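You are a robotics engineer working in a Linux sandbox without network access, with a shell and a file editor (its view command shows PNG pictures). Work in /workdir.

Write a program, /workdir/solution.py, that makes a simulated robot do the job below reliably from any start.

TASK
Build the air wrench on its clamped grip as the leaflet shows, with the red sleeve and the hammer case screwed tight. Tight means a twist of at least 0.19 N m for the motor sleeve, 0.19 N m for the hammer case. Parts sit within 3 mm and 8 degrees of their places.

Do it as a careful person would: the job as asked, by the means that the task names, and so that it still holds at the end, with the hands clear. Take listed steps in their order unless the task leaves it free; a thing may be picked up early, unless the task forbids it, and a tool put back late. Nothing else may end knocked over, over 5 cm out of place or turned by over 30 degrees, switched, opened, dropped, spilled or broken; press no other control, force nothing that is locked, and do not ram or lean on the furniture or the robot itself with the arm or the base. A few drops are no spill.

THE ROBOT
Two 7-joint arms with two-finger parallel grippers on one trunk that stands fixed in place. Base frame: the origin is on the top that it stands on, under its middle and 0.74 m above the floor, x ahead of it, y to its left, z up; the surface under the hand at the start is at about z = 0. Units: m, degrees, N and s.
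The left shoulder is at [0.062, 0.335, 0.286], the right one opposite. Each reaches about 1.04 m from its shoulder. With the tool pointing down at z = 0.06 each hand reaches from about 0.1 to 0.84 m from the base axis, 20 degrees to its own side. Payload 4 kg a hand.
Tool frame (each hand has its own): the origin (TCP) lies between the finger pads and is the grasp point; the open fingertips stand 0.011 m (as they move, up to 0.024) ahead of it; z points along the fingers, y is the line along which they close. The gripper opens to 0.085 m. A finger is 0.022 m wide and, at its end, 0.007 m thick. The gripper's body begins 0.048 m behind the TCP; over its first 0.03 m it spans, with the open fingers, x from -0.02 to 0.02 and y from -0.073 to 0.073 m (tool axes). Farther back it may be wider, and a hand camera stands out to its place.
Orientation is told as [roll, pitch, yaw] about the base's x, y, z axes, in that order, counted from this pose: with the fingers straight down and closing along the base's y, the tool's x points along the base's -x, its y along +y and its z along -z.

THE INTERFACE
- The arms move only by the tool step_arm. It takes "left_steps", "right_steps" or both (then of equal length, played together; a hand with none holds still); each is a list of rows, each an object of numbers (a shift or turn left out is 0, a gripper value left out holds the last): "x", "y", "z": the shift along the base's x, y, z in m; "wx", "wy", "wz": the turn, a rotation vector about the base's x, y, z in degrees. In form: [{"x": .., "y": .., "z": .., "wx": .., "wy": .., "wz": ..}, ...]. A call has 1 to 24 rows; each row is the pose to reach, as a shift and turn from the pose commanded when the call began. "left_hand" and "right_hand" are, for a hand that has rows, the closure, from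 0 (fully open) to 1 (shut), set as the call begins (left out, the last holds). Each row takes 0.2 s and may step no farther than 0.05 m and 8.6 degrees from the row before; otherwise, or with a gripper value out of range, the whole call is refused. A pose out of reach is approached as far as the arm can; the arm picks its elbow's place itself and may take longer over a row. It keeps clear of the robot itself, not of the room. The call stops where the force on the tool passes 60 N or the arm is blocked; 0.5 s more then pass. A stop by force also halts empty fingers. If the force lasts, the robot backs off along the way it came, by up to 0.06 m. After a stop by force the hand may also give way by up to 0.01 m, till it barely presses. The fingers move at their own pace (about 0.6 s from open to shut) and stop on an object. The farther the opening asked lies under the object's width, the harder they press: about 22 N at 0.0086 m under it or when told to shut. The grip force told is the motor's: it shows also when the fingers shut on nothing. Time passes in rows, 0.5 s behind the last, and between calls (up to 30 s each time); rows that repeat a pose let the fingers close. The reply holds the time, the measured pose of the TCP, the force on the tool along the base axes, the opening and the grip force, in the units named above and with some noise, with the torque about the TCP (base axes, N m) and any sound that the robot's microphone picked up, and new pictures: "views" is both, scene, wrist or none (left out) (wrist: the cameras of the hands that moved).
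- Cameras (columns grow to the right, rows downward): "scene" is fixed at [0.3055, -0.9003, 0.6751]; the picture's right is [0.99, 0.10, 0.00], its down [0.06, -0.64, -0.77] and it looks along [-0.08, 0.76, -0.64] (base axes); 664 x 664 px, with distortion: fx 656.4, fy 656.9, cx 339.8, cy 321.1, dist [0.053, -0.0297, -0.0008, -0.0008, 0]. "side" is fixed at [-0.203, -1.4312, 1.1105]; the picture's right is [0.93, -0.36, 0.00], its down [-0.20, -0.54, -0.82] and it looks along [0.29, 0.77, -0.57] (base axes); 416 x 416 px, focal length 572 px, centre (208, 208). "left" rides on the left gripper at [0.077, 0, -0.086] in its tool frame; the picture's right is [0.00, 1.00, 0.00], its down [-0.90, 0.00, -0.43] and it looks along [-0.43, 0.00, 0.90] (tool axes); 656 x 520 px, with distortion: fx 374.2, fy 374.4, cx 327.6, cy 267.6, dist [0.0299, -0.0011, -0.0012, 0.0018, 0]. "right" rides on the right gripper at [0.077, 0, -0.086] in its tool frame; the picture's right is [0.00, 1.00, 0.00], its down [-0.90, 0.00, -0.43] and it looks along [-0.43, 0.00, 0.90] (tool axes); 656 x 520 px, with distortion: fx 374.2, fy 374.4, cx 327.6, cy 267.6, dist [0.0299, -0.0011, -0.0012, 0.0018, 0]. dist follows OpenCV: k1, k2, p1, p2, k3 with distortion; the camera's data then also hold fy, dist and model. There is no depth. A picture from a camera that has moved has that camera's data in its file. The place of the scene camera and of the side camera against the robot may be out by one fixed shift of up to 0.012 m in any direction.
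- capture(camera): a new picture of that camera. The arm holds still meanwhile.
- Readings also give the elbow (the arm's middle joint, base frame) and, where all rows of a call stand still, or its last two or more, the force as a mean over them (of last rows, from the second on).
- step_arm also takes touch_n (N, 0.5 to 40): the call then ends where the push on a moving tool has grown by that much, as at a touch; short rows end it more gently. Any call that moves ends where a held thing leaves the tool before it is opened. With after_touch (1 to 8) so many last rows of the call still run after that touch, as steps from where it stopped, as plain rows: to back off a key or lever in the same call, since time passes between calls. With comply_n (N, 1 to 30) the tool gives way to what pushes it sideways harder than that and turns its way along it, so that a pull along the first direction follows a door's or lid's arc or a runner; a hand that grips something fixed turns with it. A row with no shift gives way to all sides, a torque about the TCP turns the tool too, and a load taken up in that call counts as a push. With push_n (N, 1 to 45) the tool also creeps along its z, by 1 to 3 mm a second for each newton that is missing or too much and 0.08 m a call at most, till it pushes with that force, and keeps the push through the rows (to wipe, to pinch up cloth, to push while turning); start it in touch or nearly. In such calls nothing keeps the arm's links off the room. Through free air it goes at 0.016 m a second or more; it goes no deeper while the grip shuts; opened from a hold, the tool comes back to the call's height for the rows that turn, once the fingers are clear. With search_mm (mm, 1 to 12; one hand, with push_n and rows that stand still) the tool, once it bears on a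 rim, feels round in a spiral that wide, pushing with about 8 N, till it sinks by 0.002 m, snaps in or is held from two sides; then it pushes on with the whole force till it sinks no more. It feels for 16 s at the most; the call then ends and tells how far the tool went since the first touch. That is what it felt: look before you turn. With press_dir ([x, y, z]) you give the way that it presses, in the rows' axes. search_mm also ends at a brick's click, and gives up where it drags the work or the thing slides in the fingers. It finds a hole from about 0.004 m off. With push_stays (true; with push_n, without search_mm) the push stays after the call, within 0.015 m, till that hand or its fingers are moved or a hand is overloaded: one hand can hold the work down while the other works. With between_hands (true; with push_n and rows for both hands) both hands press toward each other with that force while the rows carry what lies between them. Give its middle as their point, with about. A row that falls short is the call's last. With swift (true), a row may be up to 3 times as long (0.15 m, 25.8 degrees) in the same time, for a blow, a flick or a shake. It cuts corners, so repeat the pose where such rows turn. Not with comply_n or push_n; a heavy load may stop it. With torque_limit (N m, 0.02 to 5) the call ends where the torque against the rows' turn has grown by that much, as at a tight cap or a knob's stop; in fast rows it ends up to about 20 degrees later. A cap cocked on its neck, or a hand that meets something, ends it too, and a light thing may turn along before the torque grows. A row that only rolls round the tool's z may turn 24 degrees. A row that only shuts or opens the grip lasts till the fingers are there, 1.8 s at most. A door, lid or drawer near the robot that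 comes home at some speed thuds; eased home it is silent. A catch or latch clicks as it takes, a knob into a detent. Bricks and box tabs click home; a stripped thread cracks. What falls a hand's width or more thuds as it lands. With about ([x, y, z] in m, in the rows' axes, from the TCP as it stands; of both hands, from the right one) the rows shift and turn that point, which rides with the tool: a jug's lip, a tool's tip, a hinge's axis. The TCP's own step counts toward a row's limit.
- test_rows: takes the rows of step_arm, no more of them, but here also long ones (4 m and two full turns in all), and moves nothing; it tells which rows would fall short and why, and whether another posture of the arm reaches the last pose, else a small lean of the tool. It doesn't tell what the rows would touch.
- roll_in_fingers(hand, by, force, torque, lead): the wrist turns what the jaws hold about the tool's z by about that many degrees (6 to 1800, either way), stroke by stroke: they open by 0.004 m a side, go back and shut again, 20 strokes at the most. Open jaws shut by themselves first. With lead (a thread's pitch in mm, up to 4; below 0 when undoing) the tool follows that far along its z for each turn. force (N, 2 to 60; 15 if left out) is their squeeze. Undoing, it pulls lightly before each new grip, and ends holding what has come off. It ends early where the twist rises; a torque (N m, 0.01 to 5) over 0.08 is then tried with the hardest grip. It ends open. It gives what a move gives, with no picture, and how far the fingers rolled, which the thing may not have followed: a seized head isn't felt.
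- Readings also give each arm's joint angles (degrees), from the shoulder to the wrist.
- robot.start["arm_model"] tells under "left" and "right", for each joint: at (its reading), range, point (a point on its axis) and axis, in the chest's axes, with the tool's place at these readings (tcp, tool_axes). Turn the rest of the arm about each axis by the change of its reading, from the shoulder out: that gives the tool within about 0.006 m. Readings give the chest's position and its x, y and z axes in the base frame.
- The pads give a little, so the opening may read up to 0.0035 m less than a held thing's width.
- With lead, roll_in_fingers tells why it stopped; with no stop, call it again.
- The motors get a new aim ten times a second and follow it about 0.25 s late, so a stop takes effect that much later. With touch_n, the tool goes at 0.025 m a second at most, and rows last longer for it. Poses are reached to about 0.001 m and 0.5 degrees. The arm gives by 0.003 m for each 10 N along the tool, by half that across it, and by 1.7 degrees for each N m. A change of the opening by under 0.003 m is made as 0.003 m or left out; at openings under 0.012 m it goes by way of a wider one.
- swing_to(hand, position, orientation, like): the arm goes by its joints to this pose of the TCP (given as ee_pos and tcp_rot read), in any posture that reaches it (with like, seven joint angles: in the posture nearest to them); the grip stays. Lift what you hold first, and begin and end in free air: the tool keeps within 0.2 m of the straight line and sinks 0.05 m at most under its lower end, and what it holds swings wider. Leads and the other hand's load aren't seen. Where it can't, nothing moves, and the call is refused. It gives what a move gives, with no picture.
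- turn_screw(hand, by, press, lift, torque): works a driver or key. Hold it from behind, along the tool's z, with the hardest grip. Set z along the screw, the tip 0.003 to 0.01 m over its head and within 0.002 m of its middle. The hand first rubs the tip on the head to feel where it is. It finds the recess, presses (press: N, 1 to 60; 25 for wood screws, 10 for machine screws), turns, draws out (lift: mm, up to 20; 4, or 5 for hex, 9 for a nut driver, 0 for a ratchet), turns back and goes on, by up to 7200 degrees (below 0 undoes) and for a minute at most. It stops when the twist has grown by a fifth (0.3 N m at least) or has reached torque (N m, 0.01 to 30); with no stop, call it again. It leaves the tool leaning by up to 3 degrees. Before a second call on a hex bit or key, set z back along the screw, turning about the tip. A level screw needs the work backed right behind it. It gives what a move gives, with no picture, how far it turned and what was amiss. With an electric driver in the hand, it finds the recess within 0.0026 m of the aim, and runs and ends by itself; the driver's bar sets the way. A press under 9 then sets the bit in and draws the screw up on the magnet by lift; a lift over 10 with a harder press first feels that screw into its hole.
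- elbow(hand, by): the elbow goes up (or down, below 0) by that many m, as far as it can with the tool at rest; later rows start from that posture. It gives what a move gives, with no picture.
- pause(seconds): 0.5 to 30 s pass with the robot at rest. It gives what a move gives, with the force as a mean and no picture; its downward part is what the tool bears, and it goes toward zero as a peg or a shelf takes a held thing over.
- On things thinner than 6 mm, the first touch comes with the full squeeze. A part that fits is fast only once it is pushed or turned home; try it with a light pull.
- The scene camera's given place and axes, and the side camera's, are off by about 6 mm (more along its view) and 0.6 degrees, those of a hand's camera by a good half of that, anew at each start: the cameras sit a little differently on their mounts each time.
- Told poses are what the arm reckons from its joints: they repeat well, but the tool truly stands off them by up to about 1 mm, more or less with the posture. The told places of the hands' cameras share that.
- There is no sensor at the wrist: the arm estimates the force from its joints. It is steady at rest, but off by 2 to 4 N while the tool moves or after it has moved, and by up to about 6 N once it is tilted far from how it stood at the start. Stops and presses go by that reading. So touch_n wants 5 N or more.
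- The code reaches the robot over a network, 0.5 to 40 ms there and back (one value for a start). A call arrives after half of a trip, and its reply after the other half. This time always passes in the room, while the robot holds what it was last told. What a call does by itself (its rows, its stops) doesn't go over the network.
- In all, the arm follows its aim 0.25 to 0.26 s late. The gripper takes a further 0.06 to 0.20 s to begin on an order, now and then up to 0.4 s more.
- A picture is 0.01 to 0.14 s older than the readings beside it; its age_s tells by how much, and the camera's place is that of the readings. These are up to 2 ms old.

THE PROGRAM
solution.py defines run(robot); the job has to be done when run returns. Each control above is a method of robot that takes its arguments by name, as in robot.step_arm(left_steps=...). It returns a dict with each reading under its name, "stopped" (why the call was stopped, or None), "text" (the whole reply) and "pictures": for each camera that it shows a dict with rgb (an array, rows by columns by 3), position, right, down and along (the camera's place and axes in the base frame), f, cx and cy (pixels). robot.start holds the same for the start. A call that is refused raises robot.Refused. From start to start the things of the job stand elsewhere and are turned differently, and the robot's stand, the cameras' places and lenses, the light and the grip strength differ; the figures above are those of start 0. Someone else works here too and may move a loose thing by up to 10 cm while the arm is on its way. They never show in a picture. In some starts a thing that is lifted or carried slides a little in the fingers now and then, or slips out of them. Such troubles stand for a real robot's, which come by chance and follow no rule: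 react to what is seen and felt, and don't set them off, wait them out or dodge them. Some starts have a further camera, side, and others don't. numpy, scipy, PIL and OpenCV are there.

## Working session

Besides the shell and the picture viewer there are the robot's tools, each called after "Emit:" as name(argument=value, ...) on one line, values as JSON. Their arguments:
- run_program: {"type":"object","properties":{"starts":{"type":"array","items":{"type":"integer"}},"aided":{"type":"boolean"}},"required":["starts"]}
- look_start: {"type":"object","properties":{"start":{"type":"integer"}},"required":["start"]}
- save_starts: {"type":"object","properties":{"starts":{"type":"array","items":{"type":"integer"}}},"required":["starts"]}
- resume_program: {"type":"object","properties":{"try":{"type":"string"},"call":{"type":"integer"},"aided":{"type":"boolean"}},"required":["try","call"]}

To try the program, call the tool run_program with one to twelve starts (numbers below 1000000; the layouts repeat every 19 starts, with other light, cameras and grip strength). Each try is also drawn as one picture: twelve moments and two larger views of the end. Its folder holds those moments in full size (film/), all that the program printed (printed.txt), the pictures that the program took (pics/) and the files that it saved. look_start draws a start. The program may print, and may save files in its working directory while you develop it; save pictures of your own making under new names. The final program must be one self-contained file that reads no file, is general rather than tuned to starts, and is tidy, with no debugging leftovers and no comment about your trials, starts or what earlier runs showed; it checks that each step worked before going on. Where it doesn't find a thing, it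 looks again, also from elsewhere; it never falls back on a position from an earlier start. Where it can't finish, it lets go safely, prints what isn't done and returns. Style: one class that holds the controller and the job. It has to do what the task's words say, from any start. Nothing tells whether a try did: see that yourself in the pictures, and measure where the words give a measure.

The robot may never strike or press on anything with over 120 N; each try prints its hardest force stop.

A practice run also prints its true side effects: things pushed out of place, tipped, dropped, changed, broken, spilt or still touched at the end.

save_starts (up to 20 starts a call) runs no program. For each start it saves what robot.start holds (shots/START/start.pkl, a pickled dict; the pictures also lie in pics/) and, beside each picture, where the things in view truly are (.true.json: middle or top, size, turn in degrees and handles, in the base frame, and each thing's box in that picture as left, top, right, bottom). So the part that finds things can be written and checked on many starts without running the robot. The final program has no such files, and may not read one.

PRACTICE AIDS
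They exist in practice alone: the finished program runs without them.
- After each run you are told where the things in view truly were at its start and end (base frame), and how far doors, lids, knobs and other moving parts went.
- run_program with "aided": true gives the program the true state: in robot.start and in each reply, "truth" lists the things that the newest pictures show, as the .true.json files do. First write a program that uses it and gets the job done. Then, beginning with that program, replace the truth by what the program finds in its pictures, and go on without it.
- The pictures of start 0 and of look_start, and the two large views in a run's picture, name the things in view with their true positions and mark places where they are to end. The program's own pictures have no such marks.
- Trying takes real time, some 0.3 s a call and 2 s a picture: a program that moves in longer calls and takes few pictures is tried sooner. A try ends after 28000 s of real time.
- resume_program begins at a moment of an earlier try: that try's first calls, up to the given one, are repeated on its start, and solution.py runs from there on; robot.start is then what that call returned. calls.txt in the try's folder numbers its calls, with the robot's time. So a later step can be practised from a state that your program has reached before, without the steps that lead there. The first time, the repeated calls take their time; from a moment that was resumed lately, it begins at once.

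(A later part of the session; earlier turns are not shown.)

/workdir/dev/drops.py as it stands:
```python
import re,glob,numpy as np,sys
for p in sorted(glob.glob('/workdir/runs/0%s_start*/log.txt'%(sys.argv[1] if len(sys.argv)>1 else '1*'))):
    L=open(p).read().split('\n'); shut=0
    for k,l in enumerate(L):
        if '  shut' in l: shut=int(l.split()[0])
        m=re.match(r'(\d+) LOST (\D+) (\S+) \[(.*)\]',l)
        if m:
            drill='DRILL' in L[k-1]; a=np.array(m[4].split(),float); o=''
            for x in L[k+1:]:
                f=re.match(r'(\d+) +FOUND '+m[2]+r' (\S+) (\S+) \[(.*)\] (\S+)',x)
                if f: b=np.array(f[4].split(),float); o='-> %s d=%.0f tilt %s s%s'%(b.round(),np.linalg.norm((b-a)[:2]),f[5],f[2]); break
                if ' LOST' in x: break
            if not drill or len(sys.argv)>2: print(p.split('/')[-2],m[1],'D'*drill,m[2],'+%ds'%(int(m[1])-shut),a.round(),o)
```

Emit:
run_program(starts=[1000,1001,1002,1003,1004,1005,1006,1013,1008,1010,1015,900001], aided=true)

```text
start 1000: the program ran to its end; ended at 287 s after 164 calls; force stops 0; side effects: none; picture: runs/017_start1000/film.png
truly, at the start (base frame, m): sealed bearing middle [0.153, 0.332, 0.005], turned 93.0 degrees; sealed bearing middle [0.163, 0.509, 0.005], turned -51.0 degrees; bronze end plate middle [0.109, 0.225, 0.006], turned 57.0 degrees; vane rotor middle [0.334, -0.013, 0.041], turned -171.0 degrees; motor cylinder middle [0.22, 0.425, 0.02], turned 84.0 degrees; vane middle [0.34, 0.466, 0.023], turned 9.0 degrees; vane middle [0.346, 0.431, 0.023], turned 9.0 degrees; vane middle [0.351, 0.397, 0.023], turned 9.0 degrees; vane middle [0.357, 0.362, 0.023], turned 9.0 degrees; vane middle [0.362, 0.327, 0.023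], turned 9.0 degrees; vane middle [0.368, 0.293, 0.023], turned 9.0 degrees; alloy end plate middle [0.164, 0.09, 0.006], turned 69.0 degrees; hammer cage middle [0.256, -0.051, 0.022], turned 1.0 degrees; cam bush middle [0.374, 0.225, 0.006], turned -99.0 degrees; hammer pin middle [0.439, 0.125, 0.015], turned 6.0 degrees; hammer pin middle [0.426, 0.196, 0.015], turned 1.0 degrees
truly, at the end (base frame, m): sealed bearing middle [0.253, 0.126, 0.043], turned -169.0 degrees; sealed bearing middle [0.507, 0.203, 0.005], turned -7.0 degrees; bronze end plate middle [0.111, 0.231, 0.006], turned 59.0 degrees; vane rotor middle [0.334, -0.013, 0.041], turned -171.0 degrees; motor cylinder middle [0.22, 0.425, 0.02], turned 84.0 degrees; vane middle [0.34, 0.466, 0.023], turned 9.0 degrees; vane middle [0.346, 0.431, 0.023], turned 9.0 degrees; vane middle [0.351, 0.397, 0.023], turned 9.0 degrees; vane middle [0.357, 0.362, 0.023], turned 9.0 degrees; vane middle [0.362, 0.327, 0.023], turned 9.0 degrees; vane middle [0.368, 0.293, 0.023], turned 9.0 degrees; alloy end plate middle [0.164, 0.09, 0.006], turned 69.0 degrees; hammer cage middle [0.256, -0.051, 0.022], turned 1.0 degrees; cam bush middle [0.374, 0.225, 0.006], turned -99.0 degrees; hammer pin middle [0.439, 0.125, 0.015], turned 6.0 degrees; hammer pin middle [0.426, 0.196, 0.015], turned 1.0 degrees
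Trying again: the bearing is not in the fingers
Trying again: the bearing is not in the fingers
Trying again: the right arm finds no way
Trying again: the bronze plate is not in the fingers
Trying again: the right arm was held up
Trying again: the right arm was held up
Trying again: the right arm was held up
Trying again: the right arm was held up
Trying again: the right arm was held up
Trying again: the right arm was held up
Trying again: the right arm was held up
Trying again: the right arm was held up
Trying again: the right arm was held up
Trying again: the right arm was held up
Trying again: the right arm was held up
Trying again: the right arm was held up
Trying again: the right arm was held up
Trying again: the right arm was held up
Trying again: the right arm was held up
Trying again: the right arm was held up
Trying again: the right arm was held up
Trying again: the right arm was held up
Trying again: the right arm was held up
Trying again: the right arm was held up
Trying again: the right arm was held up
Trying again: the right arm was held up
Gave up: the right arm was held up. Not built in: bronze plate, rotor, cylinder, vane, vane, vane, vane, vane, vane, alloy plate, bearing, sleeve, cage, pin, pin, bush, spring, anvil, case.
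Trying again: the right arm was held up
Trying again: the right arm was held up
Trying again: the right arm was held up
Trying again: the right arm was held up
The hands are not clear: the right arm was held up

start 1001: the program ran to its end; ended at 1979 s after 1008 calls; force stops 0; side effects: none; picture: runs/017_start1001/film.png
truly, at the start (base frame, m): sealed bearing middle [0.272, 0.189, 0.005], turned 168.0 degrees; sealed bearing middle [0.198, -0.049, 0.005], turned 4.0 degrees; bronze end plate middle [0.108, -0.11, 0.006], turned -146.0 degrees; vane rotor middle [0.188, -0.311, 0.041], turned -37.0 degrees; motor cylinder middle [0.254, 0.069, 0.02], turned -115.0 degrees; vane middle [0.39, 0.216, 0.023], turned 9.0 degrees; vane middle [0.396, 0.181, 0.023], turned 9.0 degrees; vane middle [0.401, 0.147, 0.023], turned 9.0 degrees; vane middle [0.407, 0.112, 0.023], turned 9.0 degrees; vane middle [0.412, 0.077, 0.023], turned 9.0 degrees; vane middle [0.418, 0.043, 0.023], turned 9.0 degrees; alloy end plate middle [0.283, -0.017, 0.006], turned 74.0 degrees; hammer cage middle [0.606, -0.348, 0.022], turned 166.0 degrees; cam bush middle [0.329, -0.18, 0.006], turned -153.0 degrees; hammer pin middle [0.327, -0.373, 0.015], turned 173.0 degrees; hammer pin middle [0.324, -0.401, 0.015], turned 39.0 degrees
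truly, at the end (base frame, m): sealed bearing middle [0.303, -0.124, 0.105], turned 140.0 degrees; sealed bearing middle [0.303, -0.125, 0.043], turned -7.0 degrees; bronze end plate middle [0.303, -0.124, 0.048], turned -81.0 degrees; vane rotor middle [0.303, -0.124, 0.082], turned -82.0 degrees; motor cylinder middle [0.303, -0.124, 0.074], turned -81.0 degrees; vane middle [0.295, -0.114, 0.074], turned -52.0 degrees; vane middle [0.29, -0.126, 0.074], turned -173.0 degrees; vane middle [0.308, -0.112, 0.074], turned 67.0 degrees; vane middle [0.298, -0.138, 0.074], turned 67.0 degrees; vane middle [0.316, -0.123, 0.074], turned 7.0 degrees; alloy end plate middle [0.303, -0.124, 0.1], turned -81.0 degrees; hammer cage middle [0.303, -0.125, 0.132], turned -82.0 degrees; cam bush middle [0.303, -0.125, 0.13], turned -160.0 degrees; cam spring middle [0.302, -0.124, 0.145], turned 32.0 degrees; drive anvil middle [0.303, -0.125, 0.169], turned -80.0 degrees; motor sleeve middle [0.302, -0.125, 0.075], turned -44.0 degrees
Trying again: the vane is not in the fingers
Trying again: the vane doesn't sit in its place
Trying again: the vane is not in the fingers
Trying again: the vane is not in the fingers
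Trying again: the vane is not in the fingers
Trying again: the alloy plate is not in the fingers
Trying again: the bearing is not in the fingers
Trying again: the thread doesn't take the sleeve
Trying again: the sleeve is not in the fingers
Trying again: the thread doesn't take the sleeve
Trying again: the cage is not in the fingers
Trying again: the pin is not in the fingers

start 1002: the program ran to its end; ended at 1822 s after 947 calls; force stops 0; side effects: none; picture: runs/017_start1002/film.png
truly, at the start (base frame, m): sealed bearing middle [0.511, -0.11, 0.005], turned 90.0 degrees; sealed bearing middle [0.122, 0.102, 0.005], turned -171.0 degrees; bronze end plate middle [0.316, -0.012, 0.006], turned -128.0 degrees; vane rotor middle [0.214, -0.136, 0.041], turned 26.0 degrees; motor cylinder middle [0.472, 0.278, 0.02], turned 26.0 degrees; vane middle [0.39, 0.216, 0.023], turned 9.0 degrees; vane middle [0.396, 0.181, 0.023], turned 9.0 degrees; vane middle [0.401, 0.147, 0.023], turned 9.0 degrees; vane middle [0.407, 0.112, 0.023], turned 9.0 degrees; vane middle [0.412, 0.077, 0.023], turned 9.0 degrees; vane middle [0.418, 0.043, 0.023], turned 9.0 degrees; alloy end plate middle [0.492, 0.066, 0.006], turned -98.0 degrees; hammer cage middle [0.161, -0.289, 0.022], turned 29.0 degrees; cam bush middle [0.418, -0.306, 0.006], turned -88.0 degrees; hammer pin middle [0.426, -0.356, 0.015], turned -118.0 degrees; hammer pin middle [0.213, -0.419, 0.015], turned 48.0 degrees
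truly, at the end (base frame, m): sealed bearing middle [0.303, -0.125, 0.043], turned 43.0 degrees; sealed bearing middle [0.303, -0.124, 0.105], turned 150.0 degrees; bronze end plate middle [0.303, -0.125, 0.048], turned -82.0 degrees; vane rotor middle [0.302, -0.124, 0.082], turned -22.0 degrees; motor cylinder middle [0.302, -0.124, 0.074], turned -81.0 degrees; vane middle [0.297, -0.138, 0.074], turned -110.0 degrees; vane middle [0.318, -0.123, 0.074], turned 8.0 degrees; vane middle [0.294, -0.113, 0.074], turned -55.0 degrees; vane middle [0.287, -0.127, 0.074], turned 9.0 degrees; vane middle [0.311, -0.136, 0.074], turned 128.0 degrees; vane middle [0.308, -0.112, 0.074], turned -112.0 degrees; alloy end plate middle [0.303, -0.124, 0.1], turned -81.0 degrees; hammer cage middle [0.303, -0.124, 0.132], turned -82.0 degrees; cam bush middle [0.302, -0.124, 0.13], turned -179.0 degrees; hammer pin middle [0.305, -0.14, 0.139], turned -86.0 degrees; hammer pin middle [0.301, -0.109, 0.139], turned 119.0 degrees
Trying again: the bearing is not in the fingers
Trying again: the rotor is not in the fingers
Trying again: the cylinder is not in the fingers
Trying again: the vane is not in the fingers
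Trying again: the vane is not in the fingers
Trying again: the vane is not in the fingers
Trying again: the bearing is not in the fingers
Trying again: the thread doesn't take the sleeve
Trying again: the bush is not in the fingers
Trying again: the bush can't be reached
Trying again: the anvil is not in the fingers

start 1003: the program ran to its end; ended at 1862 s after 917 calls; force stops 0; side effects: none; picture: runs/017_start1003/film.png
truly, at the start (base frame, m): sealed bearing middle [0.313, 0.104, 0.005], turned 41.0 degrees; sealed bearing middle [0.47, 0.265, 0.005], turned 177.0 degrees; bronze end plate middle [0.101, 0.202, 0.006], turned -29.0 degrees; vane rotor middle [0.542, -0.348, 0.041], turned -105.0 degrees; motor cylinder middle [0.274, 0.246, 0.02], turned 155.0 degrees; vane middle [0.34, 0.266, 0.023], turned 9.0 degrees; vane middle [0.346, 0.231, 0.023], turned 9.0 degrees; vane middle [0.351, 0.197, 0.023], turned 9.0 degrees; vane middle [0.357, 0.162, 0.023], turned 9.0 degrees; vane middle [0.362, 0.127, 0.023], turned 9.0 degrees; vane middle [0.368, 0.093, 0.023], turned 9.0 degrees; alloy end plate middle [0.417, 0.043, 0.006], turned -157.0 degrees; hammer cage middle [0.216, 0.123, 0.022], turned -101.0 degrees; cam bush middle [0.308, -0.331, 0.006], turned -149.0 degrees; hammer pin middle [0.382, -0.461, 0.015], turned -62.0 degrees; hammer pin middle [0.536, -0.3, 0.015], turned 55.0 degrees
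truly, at the end (base frame, m): sealed bearing middle [0.253, -0.075, 0.105], turned 50.0 degrees; sealed bearing middle [0.253, -0.075, 0.043], turned 106.0 degrees; vane rotor middle [0.252, -0.075, 0.082], turned -20.0 degrees; motor cylinder middle [0.253, -0.075, 0.074], turned 99.0 degrees; vane middle [0.238, -0.077, 0.074], turned 12.0 degrees; vane middle [0.248, -0.088, 0.074], turned 73.0 degrees; vane middle [0.262, -0.085, 0.074], turned -49.0 degrees; vane middle [0.243, -0.064, 0.074], turned 130.0 degrees; vane middle [0.257, -0.062, 0.074], turned 72.0 degrees; vane middle [0.266, -0.072, 0.074], turned 10.0 degrees; alloy end plate middle [0.253, -0.075, 0.1], turned 99.0 degrees; hammer cage middle [0.253, -0.074, 0.132], turned -80.0 degrees; cam bush middle [0.252, -0.075, 0.13], turned -143.0 degrees; hammer pin middle [0.25, -0.059, 0.139], turned 4.0 degrees; hammer pin middle [0.255, -0.09, 0.139], turned 105.0 degrees; cam spring middle [0.253, -0.074, 0.145], turned 140.0 degrees
Trying again: the bearing is not in the fingers
Trying again: the bronze plate is not in the fingers
Trying again: the vane is not in the fingers
Trying again: the vane is not in the fingers
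Trying again: the vane is not in the fingers
Trying again: the vane doesn't sit in its place
Trying again: the vane is not in the fingers
Trying again: the vane is not in the fingers
Trying again: the alloy plate is not in the fingers
Trying again: the thread doesn't take the sleeve
Trying again: the cage is not in the fingers
Trying again: the pin is not in the fingers
Trying again: the spring is not in the fingers
Trying again: the anvil is not in the fingers

start 1004: the program ran to its end; ended at 1506 s after 802 calls; force stops 0; side effects: none; picture: runs/017_start1004/film.png
truly, at the start (base frame, m): sealed bearing middle [0.475, 0.048, 0.005], turned -113.0 degrees; sealed bearing middle [0.222, -0.139, 0.005], turned -91.0 degrees; bronze end plate middle [0.449, -0.035, 0.006], turned 31.0 degrees; vane rotor middle [0.264, -0.416, 0.041], turned -169.0 degrees; motor cylinder middle [0.178, 0.2, 0.02], turned 27.0 degrees; vane middle [0.39, 0.216, 0.023], turned 9.0 degrees; vane middle [0.396, 0.181, 0.023], turned 9.0 degrees; vane middle [0.401, 0.147, 0.023], turned 9.0 degrees; vane middle [0.407, 0.112, 0.023], turned 9.0 degrees; vane middle [0.412, 0.077, 0.023], turned 9.0 degrees; vane middle [0.418, 0.043, 0.023], turned 9.0 degrees; alloy end plate middle [0.309, 0.25, 0.006], turned -137.0 degrees; hammer cage middle [0.305, -0.215, 0.022], turned -62.0 degrees; cam bush middle [0.232, -0.07, 0.006], turned 118.0 degrees; hammer pin middle [0.465, -0.49, 0.015], turned -106.0 degrees; hammer pin middle [0.348, -0.282, 0.015], turned -158.0 degrees
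truly, at the end (base frame, m): sealed bearing middle [0.302, -0.125, 0.043], turned 146.0 degrees; sealed bearing middle [0.302, -0.125, 0.105], turned -123.0 degrees; bronze end plate middle [0.302, -0.125, 0.048], turned 99.0 degrees; vane rotor middle [0.302, -0.125, 0.082], turned -80.0 degrees; motor cylinder middle [0.303, -0.125, 0.074], turned 98.0 degrees; vane middle [0.311, -0.136, 0.074], turned 132.0 degrees; vane middle [0.287, -0.127, 0.074], turned 10.0 degrees; vane middle [0.293, -0.114, 0.074], turned -54.0 degrees; vane middle [0.307, -0.111, 0.074], turned -109.0 degrees; vane middle [0.297, -0.138, 0.074], turned -109.0 degrees; vane middle [0.315, -0.123, 0.074], turned 9.0 degrees; alloy end plate middle [0.302, -0.125, 0.1], turned 99.0 degrees; hammer cage middle [0.302, -0.125, 0.132], turned -81.0 degrees; cam bush middle [0.302, -0.125, 0.13], turned 136.0 degrees; hammer pin middle [0.305, -0.14, 0.139], turned -47.0 degrees; cam spring middle [0.303, -0.124, 0.145], turned 96.0 degrees
Trying again: the bronze plate is not in the fingers
Trying again: the rotor is not in the fingers
Trying again: the cylinder is not in the fingers
Trying again: the cylinder is not where it was
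Trying again: the vane is not in the fingers
Trying again: the vane has moved
Trying again: the vane is not in the fingers
Trying again: the alloy plate is not in the fingers
Trying again: the cage is not in the fingers
Trying again: the pin is not in the fingers
Trying again: the anvil is not in the fingers
Trying again: the anvil has moved

start 1005: the program ran to its end; ended at 1355 s after 416 calls; force stops 0; side effects: none; picture: runs/017_start1005/film.png
truly, at the start (base frame, m): sealed bearing middle [0.049, 0.091, 0.005], turned 153.0 degrees; sealed bearing middle [0.192, 0.445, 0.005], turned -54.0 degrees; bronze end plate middle [0.089, -0.133, 0.006], turned -118.0 degrees; vane rotor middle [0.258, 0.096, 0.041], turned -146.0 degrees; motor cylinder middle [0.17, 0.156, 0.02], turned 91.0 degrees; vane middle [0.29, 0.316, 0.023], turned 9.0 degrees; vane middle [0.296, 0.281, 0.023], turned 9.0 degrees; vane middle [0.301, 0.247, 0.023], turned 9.0 degrees; vane middle [0.307, 0.212, 0.023], turned 9.0 degrees; vane middle [0.312, 0.177, 0.023], turned 9.0 degrees; vane middle [0.318, 0.143, 0.023], turned 9.0 degrees; alloy end plate middle [0.159, 0.298, 0.006], turned 152.0 degrees; hammer cage middle [0.131, 0.028, 0.022], turned -17.0 degrees; cam bush middle [0.235, -0.244, 0.006], turned 99.0 degrees; hammer pin middle [0.272, -0.255, 0.015], turned 29.0 degrees; hammer pin middle [0.271, -0.226, 0.015], turned -46.0 degrees
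truly, at the end (base frame, m): sealed bearing middle [0.202, -0.024, 0.043], turned -118.0 degrees; sealed bearing middle [0.192, 0.445, 0.005], turned -54.0 degrees; bronze end plate middle [0.401, 0.34, 0.026], turned -150.0 degrees; vane rotor middle [0.241, 0.1, 0.041], turned -150.0 degrees; motor cylinder middle [0.17, 0.156, 0.02], turned 91.0 degrees; vane middle [0.421, -0.061, 0.02], turned -2.0 degrees; vane middle [0.381, 0.1, 0.02], turned -41.0 degrees; vane middle [0.24, 0.18, 0.02], turned -21.0 degrees; vane middle [0.401, -0.021, 0.02], turned -42.0 degrees; vane middle [0.301, 0.08, 0.02], turned -41.0 degrees; vane middle [0.318, 0.143, 0.023], turned 9.0 degrees; alloy end plate middle [0.262, -0.14, 0.006], turned -140.0 degrees; hammer cage middle [0.46, -0.421, 0.022], turned -60.0 degrees; cam bush middle [0.235, -0.244, 0.006], turned 99.0 degrees; hammer pin middle [0.272, -0.255, 0.015], turned 29.0 degrees; hammer pin middle [0.271, -0.226, 0.015], turned -46.0 degrees
Trying again: the bronze plate is not in the fingers
Trying again: the bronze plate sits awry in the fingers
Trying again: the bronze plate can't be reached
Trying again: the bronze plate can't be reached
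Trying again: the bronze plate can't be reached
Trying again: the bronze plate can't be reached
Trying again: the bronze plate can't be reached
Trying again: the bronze plate can't be reached
Trying again: the bronze plate can't be reached
Trying again: the bronze plate can't be reached
Trying again: the bronze plate can't be reached
Trying again: the bronze plate can't be reached
Trying again: the bronze plate can't be reached
Trying again: the bronze plate can't be reached
Trying again: the bronze plate can't be reached
Gave up: the bronze plate can't be reached. Not built in: bronze plate, rotor, cylinder, vane, vane, vane, vane, vane, vane, alloy plate, bearing, sleeve, cage, pin, pin, bush, spring, anvil, case.

start 1006: the program ran to its end; ended at 1759 s after 875 calls; force stops 0; side effects: none; picture: runs/017_start1006/film.png
truly, at the start (base frame, m): sealed bearing middle [0.078, -0.009, 0.005], turned -109.0 degrees; sealed bearing middle [0.39, -0.245, 0.005], turned -3.0 degrees; bronze end plate middle [0.459, -0.039, 0.006], turned 68.0 degrees; vane rotor middle [0.291, -0.53, 0.041], turned -87.0 degrees; motor cylinder middle [0.297, 0.058, 0.02], turned 30.0 degrees; vane middle [0.39, 0.216, 0.023], turned 9.0 degrees; vane middle [0.396, 0.181, 0.023], turned 9.0 degrees; vane middle [0.401, 0.147, 0.023], turned 9.0 degrees; vane middle [0.407, 0.112, 0.023], turned 9.0 degrees; vane middle [0.412, 0.077, 0.023], turned 9.0 degrees; vane middle [0.418, 0.043, 0.023], turned 9.0 degrees; alloy end plate middle [0.208, 0.211, 0.006], turned 178.0 degrees; hammer cage middle [0.139, 0.039, 0.022], turned -167.0 degrees; cam bush middle [0.635, -0.291, 0.006], turned 178.0 degrees; hammer pin middle [0.373, -0.384, 0.015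], turned 176.0 degrees; hammer pin middle [0.268, -0.443, 0.015], turned 90.0 degrees
truly, at the end (base frame, m): sealed bearing middle [0.302, -0.124, 0.043], turned -32.0 degrees; bronze end plate middle [0.303, -0.124, 0.048], turned 99.0 degrees; vane rotor middle [0.302, -0.124, 0.082], turned -20.0 degrees; motor cylinder middle [0.303, -0.124, 0.074], turned 98.0 degrees; alloy end plate middle [0.303, -0.124, 0.1], turned -81.0 degrees; hammer cage middle [0.302, -0.124, 0.132], turned 99.0 degrees; cam bush middle [0.302, -0.124, 0.13], turned -89.0 degrees; hammer pin middle [0.3, -0.109, 0.139], turned 161.0 degrees; drive anvil middle [0.302, -0.124, 0.169], turned -81.0 degrees; motor sleeve middle [0.302, -0.125, 0.075], turned -92.0 degrees; hammer case middle [0.302, -0.125, 0.149], turned 114.0 degrees; green cell middle [0.401, -0.601, 0.025], turned -81.0 degrees; green cell middle [0.408, -0.643, 0.025], turned -81.0 degrees; green cell middle [0.455, -0.593, 0.025], turned -81.0 degrees; green cell middle [0.461, -0.634, 0.025], turned -81.0 degrees; green cell middle [0.414, -0.684, 0.025], turned -81.0 degrees
Trying again: the bearing is not in the fingers
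Trying again: the cylinder is not in the fingers
Trying again: the cylinder is not in the fingers
Trying again: the vane is not in the fingers
Trying again: the vane is not in the fingers
Trying again: the alloy plate is not in the fingers
Trying again: the thread doesn't take the sleeve
Trying again: the cage is not in the fingers
Trying again: the spring is not in the fingers
Trying again: the anvil is not in the fingers
Trying again: the case has moved

start 1013: the program ran to its end; ended at 2635 s after 977 calls; force stops 0; side effects: aw sleeve on the floor; picture: runs/017_start1013/film.png
truly, at the start (base frame, m): sealed bearing middle [0.339, 0.2, 0.005], turned 79.0 degrees; sealed bearing middle [0.207, 0.018, 0.005], turned -35.0 degrees; bronze end plate middle [0.459, -0.171, 0.006], turned -10.0 degrees; vane rotor middle [0.37, -0.233, 0.041], turned -106.0 degrees; motor cylinder middle [0.35, 0.004, 0.02], turned -97.0 degrees; vane middle [0.39, 0.216, 0.023], turned 9.0 degrees; vane middle [0.396, 0.181, 0.023], turned 9.0 degrees; vane middle [0.401, 0.147, 0.023], turned 9.0 degrees; vane middle [0.407, 0.112, 0.023], turned 9.0 degrees; vane middle [0.412, 0.077, 0.023], turned 9.0 degrees; vane middle [0.418, 0.043, 0.023], turned 9.0 degrees; alloy end plate middle [0.19, 0.24, 0.006], turned 59.0 degrees; hammer cage middle [0.311, -0.33, 0.022], turned -57.0 degrees; cam bush middle [0.26, -0.552, 0.006], turned 112.0 degrees; hammer pin middle [0.424, -0.268, 0.015], turned -62.0 degrees; hammer pin middle [0.454, -0.119, 0.015], turned 73.0 degrees
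truly, at the end (base frame, m): sealed bearing middle [0.302, -0.125, 0.105], turned -26.0 degrees; sealed bearing middle [0.302, -0.124, 0.043], turned -7.0 degrees; bronze end plate middle [0.302, -0.124, 0.048], turned 98.0 degrees; vane rotor middle [0.302, -0.125, 0.082], turned -85.0 degrees; motor cylinder middle [0.302, -0.125, 0.074], turned -81.0 degrees; vane middle [0.287, -0.126, 0.074], turned -172.0 degrees; vane middle [0.309, -0.136, 0.074], turned -55.0 degrees; vane middle [0.295, -0.113, 0.074], turned 125.0 degrees; vane middle [0.308, -0.112, 0.074], turned 67.0 degrees; vane middle [0.315, -0.123, 0.074], turned 6.0 degrees; alloy end plate middle [0.302, -0.125, 0.1], turned 99.0 degrees; hammer cage middle [0.312, -0.33, 0.022], turned -57.0 degrees; cam bush middle [0.26, -0.552, 0.006], turned 112.0 degrees; hammer pin middle [0.424, -0.268, 0.015], turned -62.0 degrees; hammer pin middle [0.454, -0.119, 0.015], turned 73.0 degrees; cam spring middle [0.299, 0.099, 0.009], turned 47.0 degrees
Trying again: the sleeve is not in the fingers
Trying again: the vane is not in the fingers
Trying again: the vane is not in the fingers
Trying again: the vane is not in the fingers
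Trying again: the bearing is not where it was
Trying again: the bearing is not in the fingers
Trying again: the sleeve is not where it was
Trying again: the sleeve is not in the fingers
Trying again: the sleeve is nowhere to be seen
Gave up: the sleeve is nowhere to be seen. Not built in: sleeve, cage, pin, pin, bush, spring, anvil, case.

start 1008: the program ran to its end; ended at 1418 s after 740 calls; force stops 0; side effects: none; picture: runs/017_start1008/film.png
truly, at the start (base frame, m): sealed bearing middle [0.459, 0.147, 0.005], turned -13.0 degrees; sealed bearing middle [0.51, 0.296, 0.005], turned -111.0 degrees; bronze end plate middle [0.207, 0.066, 0.006], turned 155.0 degrees; vane rotor middle [0.36, -0.027, 0.041], turned -53.0 degrees; motor cylinder middle [0.187, 0.183, 0.02], turned 48.0 degrees; vane middle [0.39, 0.216, 0.023], turned 9.0 degrees; vane middle [0.396, 0.181, 0.023], turned 9.0 degrees; vane middle [0.401, 0.147, 0.023], turned 9.0 degrees; vane middle [0.407, 0.112, 0.023], turned 9.0 degrees; vane middle [0.412, 0.077, 0.023], turned 9.0 degrees; vane middle [0.418, 0.043, 0.023], turned 9.0 degrees; alloy end plate middle [0.242, -0.215, 0.006], turned 165.0 degrees; hammer cage middle [0.406, -0.191, 0.022], turned -167.0 degrees; cam bush middle [0.163, -0.03, 0.006], turned 139.0 degrees; hammer pin middle [0.381, -0.451, 0.015], turned -50.0 degrees; hammer pin middle [0.648, -0.424, 0.015], turned -129.0 degrees
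truly, at the end (base frame, m): sealed bearing middle [0.302, -0.124, 0.105], turned 77.0 degrees; sealed bearing middle [0.302, -0.125, 0.043], turned 166.0 degrees; bronze end plate middle [0.302, -0.125, 0.048], turned 99.0 degrees; vane rotor middle [0.302, -0.124, 0.082], turned -79.0 degrees; motor cylinder middle [0.302, -0.124, 0.074], turned 99.0 degrees; vane middle [0.307, -0.111, 0.074], turned -109.0 degrees; vane middle [0.287, -0.127, 0.074], turned 11.0 degrees; vane middle [0.315, -0.122, 0.074], turned 11.0 degrees; vane middle [0.297, -0.138, 0.074], turned -109.0 degrees; alloy end plate middle [0.302, -0.124, 0.1], turned 99.0 degrees; hammer cage middle [0.302, -0.124, 0.132], turned -81.0 degrees; cam bush middle [0.302, -0.124, 0.13], turned 149.0 degrees; hammer pin middle [0.3, -0.109, 0.139], turned -2.0 degrees; hammer pin middle [0.305, -0.139, 0.139], turned -87.0 degrees; cam spring middle [0.302, -0.125, 0.145], turned -34.0 degrees; drive anvil middle [0.302, -0.125, 0.169], turned 98.0 degrees
Trying again: the bronze plate is not in the fingers
Trying again: the cylinder is not in the fingers
Trying again: the vane is not in the fingers
Trying again: the vane is not in the fingers
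Trying again: the vane is not in the fingers
Trying again: the cage is not in the fingers
Trying again: the anvil is not in the fingers
Trying again: the anvil is not in the fingers
Trying again: the anvil has moved

start 1010: the program ran to its end; ended at 1707 s after 911 calls; force stops 0; side effects: none; picture: runs/017_start1010/film.png
truly, at the start (base frame, m): sealed bearing middle [0.274, 0.325, 0.005], turned 93.0 degrees; sealed bearing middle [0.273, 0.165, 0.005], turned -88.0 degrees; bronze end plate middle [0.3, -0.04, 0.006], turned 91.0 degrees; vane rotor middle [0.376, -0.084, 0.041], turned 150.0 degrees; motor cylinder middle [0.439, 0.279, 0.02], turned -21.0 degrees; vane middle [0.34, 0.366, 0.023], turned 9.0 degrees; vane middle [0.346, 0.331, 0.023], turned 9.0 degrees; vane middle [0.351, 0.297, 0.023], turned 9.0 degrees; vane middle [0.357, 0.262, 0.023], turned 9.0 degrees; vane middle [0.362, 0.227, 0.023], turned 9.0 degrees; vane middle [0.368, 0.193, 0.023], turned 9.0 degrees; alloy end plate middle [0.481, 0.373, 0.006], turned -170.0 degrees; hammer cage middle [0.136, -0.026, 0.022], turned -28.0 degrees; cam bush middle [0.437, 0.2, 0.006], turned -138.0 degrees; hammer pin middle [0.505, -0.279, 0.015], turned 40.0 degrees; hammer pin middle [0.326, -0.33, 0.015], turned -9.0 degrees
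truly, at the end (base frame, m): sealed bearing middle [0.253, 0.025, 0.105], turned 24.0 degrees; sealed bearing middle [0.253, 0.025, 0.043], turned -58.0 degrees; bronze end plate middle [0.253, 0.025, 0.048], turned 99.0 degrees; vane rotor middle [0.253, 0.025, 0.082], turned 154.0 degrees; motor cylinder middle [0.253, 0.025, 0.074], turned -81.0 degrees; vane middle [0.26, 0.014, 0.074], turned -58.0 degrees; vane middle [0.239, 0.024, 0.074], turned -175.0 degrees; vane middle [0.245, 0.038, 0.074], turned -57.0 degrees; vane middle [0.259, 0.037, 0.074], turned 64.0 degrees; vane middle [0.266, 0.026, 0.074], turned 6.0 degrees; alloy end plate middle [0.253, 0.025, 0.1], turned 99.0 degrees; hammer cage middle [0.253, 0.025, 0.132], turned -81.0 degrees; cam bush middle [0.253, 0.025, 0.13], turned -118.0 degrees; hammer pin middle [0.255, 0.01, 0.139], turned 87.0 degrees; hammer pin middle [0.251, 0.04, 0.139], turned 19.0 degrees; cam spring middle [0.253, 0.024, 0.145], turned 169.0 degrees
Trying again: the bearing is not in the fingers
Trying again: the rotor is not in the fingers
Trying again: the cylinder is not in the fingers
Trying again: the cylinder is not in the fingers
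Trying again: the vane is not in the fingers
Trying again: the vane is not in the fingers
Trying again: the bearing is not between the fingers
Trying again: the bearing is not in the fingers
Trying again: the sleeve is not in the fingers
Trying again: the pin is not in the fingers
Trying again: the spring is not in the fingers
Trying again: the anvil is not in the fingers
Trying again: the anvil sits awry in the fingers
Trying again: the case is not in the fingers
Trying again: the left arm finds no way
Trying again: the left arm finds no way
Trying again: the right arm finds no way

start 1015: the program ran to its end; ended at 1621 s after 829 calls; force stops 0; side effects: none; picture: runs/017_start1015/film.png
truly, at the start (base frame, m): sealed bearing middle [0.302, 0.36, 0.005], turned -139.0 degrees; sealed bearing middle [0.276, 0.085, 0.005], turned 19.0 degrees; bronze end plate middle [0.182, 0.116, 0.006], turned -10.0 degrees; vane rotor middle [0.555, -0.385, 0.041], turned -146.0 degrees; motor cylinder middle [0.088, 0.087, 0.02], turned -36.0 degrees; vane middle [0.34, 0.316, 0.023], turned 9.0 degrees; vane middle [0.346, 0.281, 0.023], turned 9.0 degrees; vane middle [0.351, 0.247, 0.023], turned 9.0 degrees; vane middle [0.357, 0.212, 0.023], turned 9.0 degrees; vane middle [0.362, 0.177, 0.023], turned 9.0 degrees; vane middle [0.368, 0.143, 0.023], turned 9.0 degrees; alloy end plate middle [0.231, 0.276, 0.006], turned -5.0 degrees; hammer cage middle [0.438, -0.021, 0.022], turned -60.0 degrees; cam bush middle [0.47, -0.099, 0.006], turned 169.0 degrees; hammer pin middle [0.347, -0.348, 0.015], turned -98.0 degrees; hammer pin middle [0.316, -0.092, 0.015], turned 73.0 degrees
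truly, at the end (base frame, m): sealed bearing middle [0.252, -0.025, 0.105], turned -165.0 degrees; sealed bearing middle [0.252, -0.025, 0.043], turned 57.0 degrees; bronze end plate middle [0.252, -0.025, 0.048], turned 99.0 degrees; vane rotor middle [0.252, -0.025, 0.082], turned -79.0 degrees; motor cylinder middle [0.252, -0.025, 0.074], turned 99.0 degrees; alloy end plate middle [0.253, -0.025, 0.1], turned 99.0 degrees; cam bush middle [0.252, -0.025, 0.13], turned 176.0 degrees; cam spring middle [0.252, -0.025, 0.145], turned -125.0 degrees; drive anvil middle [0.252, -0.025, 0.169], turned -75.0 degrees; motor sleeve middle [0.252, -0.025, 0.075], turned 62.0 degrees; hammer case middle [0.252, -0.025, 0.149], turned 136.0 degrees; green cell middle [0.351, -0.501, 0.025], turned -81.0 degrees; green cell middle [0.358, -0.543, 0.025], turned -81.0 degrees; green cell middle [0.364, -0.584, 0.025], turned -81.0 degrees; green cell middle [0.404, -0.493, 0.025], turned -81.0 degrees; green cell middle [0.411, -0.534, 0.025], turned -81.0 degrees
Trying again: the bronze plate is not in the fingers
Trying again: the rotor is not in the fingers
Trying again: the vane is not in the fingers
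Trying again: the vane is not in the fingers
Trying again: the vane is not in the fingers
Trying again: the vane is not in the fingers
Trying again: the vane can't be reached
Trying again: the bearing is not in the fingers
Trying again: the sleeve is not in the fingers
Trying again: the pin is not in the fingers
Trying again: the case is not in the fingers

start 900001: the program ran to its end; ended at 1407 s after 719 calls; force stops 0; side effects: none; picture: runs/017_start900001/film.png
truly, at the start (base frame, m): sealed bearing middle [0.431, 0.049, 0.005], turned -27.0 degrees; sealed bearing middle [0.4, 0.363, 0.005], turned -68.0 degrees; bronze end plate middle [0.166, 0.37, 0.006], turned 65.0 degrees; vane rotor middle [0.129, -0.23, 0.041], turned -72.0 degrees; motor cylinder middle [0.272, 0.191, 0.02], turned -127.0 degrees; vane middle [0.34, 0.366, 0.023], turned 9.0 degrees; vane middle [0.346, 0.331, 0.023], turned 9.0 degrees; vane middle [0.351, 0.297, 0.023], turned 9.0 degrees; vane middle [0.357, 0.262, 0.023], turned 9.0 degrees; vane middle [0.362, 0.227, 0.023], turned 9.0 degrees; vane middle [0.368, 0.193, 0.023], turned 9.0 degrees; alloy end plate middle [0.184, 0.143, 0.006], turned -15.0 degrees; hammer cage middle [0.565, -0.184, 0.022], turned 152.0 degrees; cam bush middle [0.197, 0.041, 0.006], turned -142.0 degrees; hammer pin middle [0.396, -0.012, 0.015], turned 17.0 degrees; hammer pin middle [0.482, -0.172, 0.015], turned 62.0 degrees
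truly, at the end (base frame, m): sealed bearing middle [0.253, 0.025, 0.043], turned -99.0 degrees; sealed bearing middle [0.252, 0.025, 0.105], turned -141.0 degrees; bronze end plate middle [0.253, 0.025, 0.048], turned 99.0 degrees; vane rotor middle [0.252, 0.025, 0.082], turned -141.0 degrees; motor cylinder middle [0.253, 0.025, 0.074], turned -81.0 degrees; alloy end plate middle [0.252, 0.025, 0.1], turned -81.0 degrees; hammer cage middle [0.253, 0.025, 0.132], turned -81.0 degrees; hammer pin middle [0.255, 0.009, 0.139], turned 35.0 degrees; hammer pin middle [0.25, 0.04, 0.139], turned 126.0 degrees; cam spring middle [0.253, 0.025, 0.145], turned 88.0 degrees; drive anvil middle [0.253, 0.025, 0.169], turned 97.0 degrees; motor sleeve middle [0.252, 0.025, 0.075], turned 63.0 degrees; hammer case middle [0.252, 0.025, 0.149], turned -40.0 degrees; green cell middle [0.364, -0.534, 0.025], turned -81.0 degrees; green cell middle [0.358, -0.493, 0.025], turned -81.0 degrees; green cell middle [0.371, -0.576, 0.025], turned -81.0 degrees
Trying again: the bush has moved
Trying again: the thread doesn't take the sleeve
Trying again: the bush is not where it was
Trying again: the anvil is not in the fingers
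Trying again: the anvil sits awry in the fingers
```

```bash
cd /workdir/dev; grep -E "TWIST|screw" ../runs/017_start900001/log.txt; grep -E "^[0-9]+ " ../runs/017_start1000/log.txt | awk '$1>=200' | grep -v trim | head -50 | cut -c1-420
```

```text
630   screw 106.70 None 940.00 []
830   screw 105.20 None 920.00 []
856   screw 104.50 the twist at the wrist rose to the torque asked for 143.00 []
859   TWIST sleeve 0 0.00 [-0.02, -0.18, -0.31]
861   TWIST sleeve 0 0.00 [-0.07, -0.23, -0.32]
863   TWIST sleeve 0.30 0.00 [-0.04, -0.23, -0.25]
865   TWIST sleeve 0.60 0.00 [-0.07, -0.25, -0.56]
867   TWIST sleeve 0.90 0.00 [-0.07, -0.2, -0.57]
868   TWIST sleeve 1.20 0.50 [-0.08, -0.28, -0.5]
870   TWIST sleeve 1.60 1.00 [0.04, -0.32, -0.51]
872   TWIST sleeve 2 1.40 [0.19, -0.3, -0.35]
874   TWIST sleeve 3 2.40 [0.12, -0.29, -0.47]
876   TWIST sleeve 4 3.40 [0.04, -0.34, -0.37]
878   TWIST sleeve 6 5.20 [-0.02, -0.26, -0.35]
880   TWIST sleeve 9 8.40 [0.02, 0.16, -0.36]
881   TWIST sleeve 12 11.30 [-0.01, -0.1, -0.24]
893   screw 104.50 the twist at the wrist rose to the torque asked for 1.00 []
1334   screw 165.70 None 920.00 []
1359   screw 165.80 the twist at the wrist rose to the torque asked for 143.00 []
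1363   TWIST case 0 0.00 [-0.13, -0.03, -0.23]
1364   TWIST case 0 0.00 [-0.12, -0.04, -0.23]
1366   TWIST case 0.30 0.00 [-0.16, -0.05, -0.22]
1368   TWIST case 0.60 0.00 [-0.14, -0.02, -0.49]
1370   TWIST case 0.90 0.40 [-0.14, -0.02, -0.56]
1372   TWIST case 1.20 0.40 [-0.15, -0.02, -0.57]
1374   TWIST case 1.60 0.80 [-0.12, 0.09, -0.47]
1376   TWIST case 2 1.20 [-0.16, -0.01, -0.53]
1377   TWIST case 3 2.40 [0.16, -0.01, -0.52]
1379   TWIST case 4 3.40 [0.01, -0.08, -0.4]
1381   TWIST case 6 5.40 [-0.23, 0.12, -0.31]
1383   TWIST case 9 8.40 [-0.32, -0.06, -0.47]
1385   TWIST case 12 11.70 [-0.16, 0.11, -0.31]
1396   screw 165.80 the twist at the wrist rose to the torque asked for 1.00 []
203   down True [-0.0 0.2 -0.3] [-4.0 3.0 2.3]
205 PICK bearing 0.00 [320.0 -140.0 4.4] right 28.00 [180.0 0.0 0.0] 1.19 41.00 None
208     swing right 22.80 1.90 [35.8 23.5 -0.5 126.8 0.7 29.9 3.2] 0.70
209     look 25
209   seen bearing 0.39 [-0.3 -0.2 0.0] [0.0 0.0 0.0]
212   at [-0.2 0.1 -0.0] False False
213   shut 28.10 [0.1 0.2 -0.1] [-2.9 1.6 0.2]
219     swing right 32.90 2.20 [66.0 33.7 -1.6 89.5 1.0 57.1 30.9] 1.60
220     look 26
220   sight 0.71 [0.3 -0.1 0.0] [0.0 0.0 0.0]
220   held 0.35 1
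223   in True 36.34 want 36.50 [0.1 -0.2] [-1.9 0.6 1.5]
227     look 27
228     look 28
228   check 0.39 -1.00 else 0.24 4.00 colour True
228 PICK bronze plate 0.00 [109.6 225.9 5.4] right 52.00 [180.0 0.0 -8.0] 6.95 65.00 None
229 REFUSED it found no way there; nothing moved [60.6 34.9 -3.4 81.9 2.2 63.5 34.8] [85.3 42.7 0.0 79.6 -0.0 57.7 -28.4]
232     swing right 32.10 2.40 [72.5 39.0 -2.5 80.4 1.7 61.0 2.7] 0.80
232 REFUSED it found no way there; nothing moved [72.5 39.0 -2.5 80.4 1.7 61.0 2.7] [85.3 42.7 0.0 79.6 -0.0 57.7 -28.4]
233     swing right 15.00 1.50 [79.8 40.8 0.1 80.1 0.1 59.2 -12.3] 1.35
233 REFUSED it found no way there; nothing moved [79.8 40.8 0.1 80.1 0.1 59.2 -12.3] [85.3 42.7 0.0 79.6 -0.0 57.7 -28.4]
234     swing right 8.40 1.10 [82.4 41.8 -0.3 79.7 0.3 58.7 -20.7] 0.37
234 REFUSED it found no way there; nothing moved [82.4 41.8 -0.3 79.7 0.3 58.7 -20.7] [85.3 42.7 0.0 79.6 -0.0 57.7 -28.4]
234 MISHAP the right arm finds no way
237 PICK bronze plate 0.00 [109.6 225.9 5.4] right 52.00 [10.0 0.0 8.0] 7.05 65.00 None
248     swing right 182.10 9.90 [84.3 34.4 -1.6 53.1 0.9 92.7 161.3] 1.60
251     look 29
251   seen bronze plate 0.44 [-0.6 -0.2 0.0] [0.0 0.0 -0.1]
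251   wider bronze plate 0.44 [-0.6 -0.2 0.0] [0.0 0.0 -0.1]
253   at [0.3 0.3 0.2] False False
254   shut 51.70 [0.1 0.3 0.2] [-1.9 1.8 1.6]
257 DRILL bronze plate
259 LOST bronze plate 0.00 [116.8 245.3 85.7]
259 MISHAP the bronze plate is not in the fingers
262 SEEK ['bronze plate'] [116.8 245.3 0.0]
263 STOP right  [-0.1 0.3 -157.0] [113.4 238.5 135.5] t_joint angles: [82.7, 44.0, -3.3, 73.3, 2.4, 62.8, 160.6]
263 MISHAP the right arm was held up
265 STOP right  [0.1 -0.7 -34.9] [113.5 237.8 140.6] ht_joint angles: [82.7, 43.7, -3.4, 73.0, 2.5, 63.4, 160.6]
265 MISHAP the right arm was held up
266 STOP right  [-0.1 0.0 -40.0] [113.4 237.8 140.6] ht_joint angles: [82.7, 43.7, -3.4, 73.0, 2.5, 63.4, 160.6]
266 MISHAP the right arm was held up
268 STOP right  [0.0 0.0 -40.1] [113.4 237.8 140.5] ight_joint angles: [82.7, 43.7, -3.4, 73.0, 2.5, 63.4, 160.6]
268 MISHAP the right arm was held up
270 STOP right  [0.1 0.0 -39.3] [113.5 237.8 141.2] ht_joint angles: [82.7, 43.6, -3.4, 73.0, 2.5, 63.5, 160.6]
270 MISHAP the right arm was held up
271 STOP right  [-0.1 -0.2 -40.2] [113.4 237.6 141.0] ht_joint angles: [82.7, 43.5, -3.4, 73.2, 2.6, 63.3, 160.7]
271 MISHAP the right arm was held up
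273 STOP right  [-0.1 0.0 -39.9] [113.3 237.6 141.1] ht_joint angles: [82.7, 43.4, -3.4, 73.4, 2.6, 63.1, 160.7]
273 MISHAP the right arm was held up
274 STOP right  [0.0 0.0 -40.0] [113.3 237.6 141.1] ht_joint angles: [82.7, 43.4, -3.4, 73.3, 2.6, 63.1, 160.7]
```

```bash
cd /workdir/dev; sed -n 1,60p dry.py; grep -h -E "STOP" ../runs/01[3-7]_start*/log.txt | grep -v "held thing left" | awk '{print}' | grep -v "113\.[0-9] 23[78]" | cut -c1-170 | head -30
```

```text
"dry run: perfect kinematics, stubbed vision; catches typos, counts detours"
from plantest import *
import os
class Sim:
    class Refused(Exception): pass
    def __init__(s,b): s.b=b; s.st=dict(b.robot.start); s.T={h:b.pose(h) for h in HANDS}; s.n=0
    def out(s,h,stop=None):
        T=s.T[h]; s.st[h+'_ee_pos']=T[:3,3].tolist(); s.st[h+'_tcp_rot']=Rotation.from_matrix(T[:3,:3]@DOWN).as_euler('xyz',degrees=True).tolist()
        s.st[h+'_joint angles']=s.b.postures(h,T[None])[0][0].tolist(); s.st.update(stopped=stop,text='',time=s.st['time']+1); return dict(s.st)
    def step_arm(s,**k):
        h='left' if 'left_steps' in k else 'right'; r=k[h+'_steps']; assert len(r)<=24; r=r[-1]
        s.T[h]=twisted(s.T[h],np.array([r.get(a,0) for a in('x','y','z','wx','wy','wz')]))
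        if h+'_hand' in k: s.st[h+'_gripper_width']=.085*(1-k[h+'_hand']) if k[h+'_hand']<1 else s.w
        return s.out(h)
    def swing_to(s,hand,position,orientation,like): s.T[hand]=frame(position,Rotation.from_euler('xyz',orientation,degrees=True).as_matrix()@DOWN); return s.out(hand)
    def roll_in_fingers(s,hand,**k):
        s.rolls=getattr(s,'rolls',0)+1; return dict(s.out(hand,'torque asked for' if s.rolls>2 else None),**{'fingers rolled':1000})
    def capture(s,camera): s.n+=1; return dict(s.st)
os.chdir('/workdir/dev')
for st in map(int,sys.argv[1:]):
    b=setup(st); sim=Sim(b); b.robot=sim; L=[]; t0=time.time()
    b.log=lambda *a:L.append(' '.join(map(str,a))); b.save=lambda v:None; b.get_ready=lambda:True
    for h in HANDS: b.park(h)
    b.fit=lambda body,T,*a,**k:(T,.6); b.align=lambda body,T,*a,**k:(T,.5)
    take=b.take
    def tk(p,k): sim.w=k.hold.width; take(p,k)
    b.take=tk; b.colour_on_top=lambda *a:1; b.build(); print(st,all(s.done for s in b.steps),sim.n,'looks %.0fs'%(time.time()-t0),[l[:90 if 'UNC' in l else 24] for l in L if any(w in l for w in('UNCLEAR','MISHAP','FAILED','STOP','watch'))])
    if st==0: print([b.look_around(np.array(p+[0])).__len__() for p in([.14,-.3],[.3,0],[.65,.5],[.14,0.05],[.65,-.6])])
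653 STOP right  [-0.1 0.5 -53.1] [322.9 -519.5 540.9] -36.2, 6.1, -0.2, 56.2, 0.1, 117.5, 36.1]
656 STOP right  [0.1 0.0 -39.5] [323.0 -519.5 541.4] [-36.1, 6.2, -0.2, 55.9, 0.1, 117.7, 36.2]
659 STOP right  [0.2 0.1 -39.0] [323.2 -519.4 542.4] [-36.1, 6.3, -0.2, 55.7, 0.1, 117.9, 36.2]
662 STOP right  [-1.0 -0.6 -38.6] [322.2 -520.0 543.8] : [-36.2, 6.0, -0.1, 55.7, 0.1, 117.8, 36.3]
664 STOP right  [-0.3 0.1 -38.9] [321.9 -519.9 544.9] : [-36.5, 5.8, 0.0, 55.7, -0.3, 117.6, 36.4]
666 STOP right  [0.4 0.4 -39.2] [322.3 -519.5 545.7] -36.2, 5.6, -0.1, 55.8, 0.1, 117.4, 36.3]
668 STOP right  [-0.2 -0.4 -39.0] [322.1 -519.9 546.7] -36.2, 5.7, -0.1, 55.5, 0.1, 117.6, 36.3]
671 STOP right  [0.0 0.1 -39.0] [322.1 -519.8 547.7] : [-36.2, 5.7, -0.1, 55.2, 0.1, 117.8, 36.3]
673 STOP right  [-0.2 -0.2 -39.1] [321.9 -520.0 548.6]  [-36.4, 5.5, 0.0, 55.3, -0.3, 117.6, 36.4]
674 STOP left  [0.0 1.5 -41.4] [290.2 -108.5 489.6] -179.8]
675 STOP left  [-0.9 0.7 -37.0] [289.3 -107.8 492.6] -179.8]
675 STOP left  [0.0 1.4 -38.2] [289.3 -106.4 494.4] -179.8]
676 STOP left  [-0.4 0.9 -30.6] [288.9 -105.5 503.8] -179.8]
677 STOP left  [-0.6 1.0 -36.7] [288.3 -104.5 507.1] -179.8]
3243 STOP left  [0.2 -0.3 -262.3] [323.2 499.7 541.7] 0.0, -86.6]
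3244 STOP left  [0.3 0.1 -39.2] [323.5 499.8 542.5] 0.0, -86.6]
3245 STOP left  [-1.3 0.3 -38.8] [322.2 500.1 543.7] 0.0, -86.6]
3246 STOP left  [0.2 -0.1 -39.3] [322.4 500.0 544.4] 0.0, -86.6]
3246 STOP left  [0.4 0.4 -38.2] [322.8 500.4 546.2] 0.0, -86.6]
716 STOP right  [-0.6 0.2 -53.1] [322.4 -519.8 540.9] 34.5, 6.1, 2.1, 56.2, -0.4, 117.7, 36.4]
718 STOP right  [0.2 -0.1 -39.5] [322.6 -519.9 541.4] [-34.6, 5.8, 2.1, 56.4, -0.5, 117.3, 36.4]
720 STOP right  [-0.1 0.1 -38.9] [322.5 -519.8 542.5] [-34.6, 5.9, 2.2, 56.1, -0.5, 117.5, 36.4]
722 STOP right  [-0.1 -0.2 -39.2] [322.4 -520.0 543.3] [-34.6, 6.0, 2.2, 55.8, -0.5, 117.7, 36.4]
724 STOP right  [0.2 0.6 -39.1] [322.6 -519.4 544.2] : [-34.2, 5.6, 2.0, 56.0, 0.0, 117.3, 36.2]
726 STOP right  [-0.3 -0.4 -38.9] [322.3 -519.8 545.3] : [-34.2, 5.7, 2.0, 55.7, 0.0, 117.5, 36.2]
728 STOP right  [0.1 -0.1 -38.8] [322.4 -519.9 546.5] : [-34.2, 5.8, 2.0, 55.5, 0.0, 117.7, 36.2]
730 STOP right  [-0.1 0.2 -39.2] [322.3 -519.7 547.3]  [-34.3, 5.4, 2.0, 55.6, -0.1, 117.4, 36.2]
731 STOP left  [-0.1 1.0 -13.7] [308.9 -107.0 478.1] 80.0]
732 STOP left  [-0.8 0.7 -35.8] [308.1 -106.3 482.3] 80.0]
733 STOP left  [0.2 1.5 -31.1] [308.3 -104.8 491.2] 80.0]
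```

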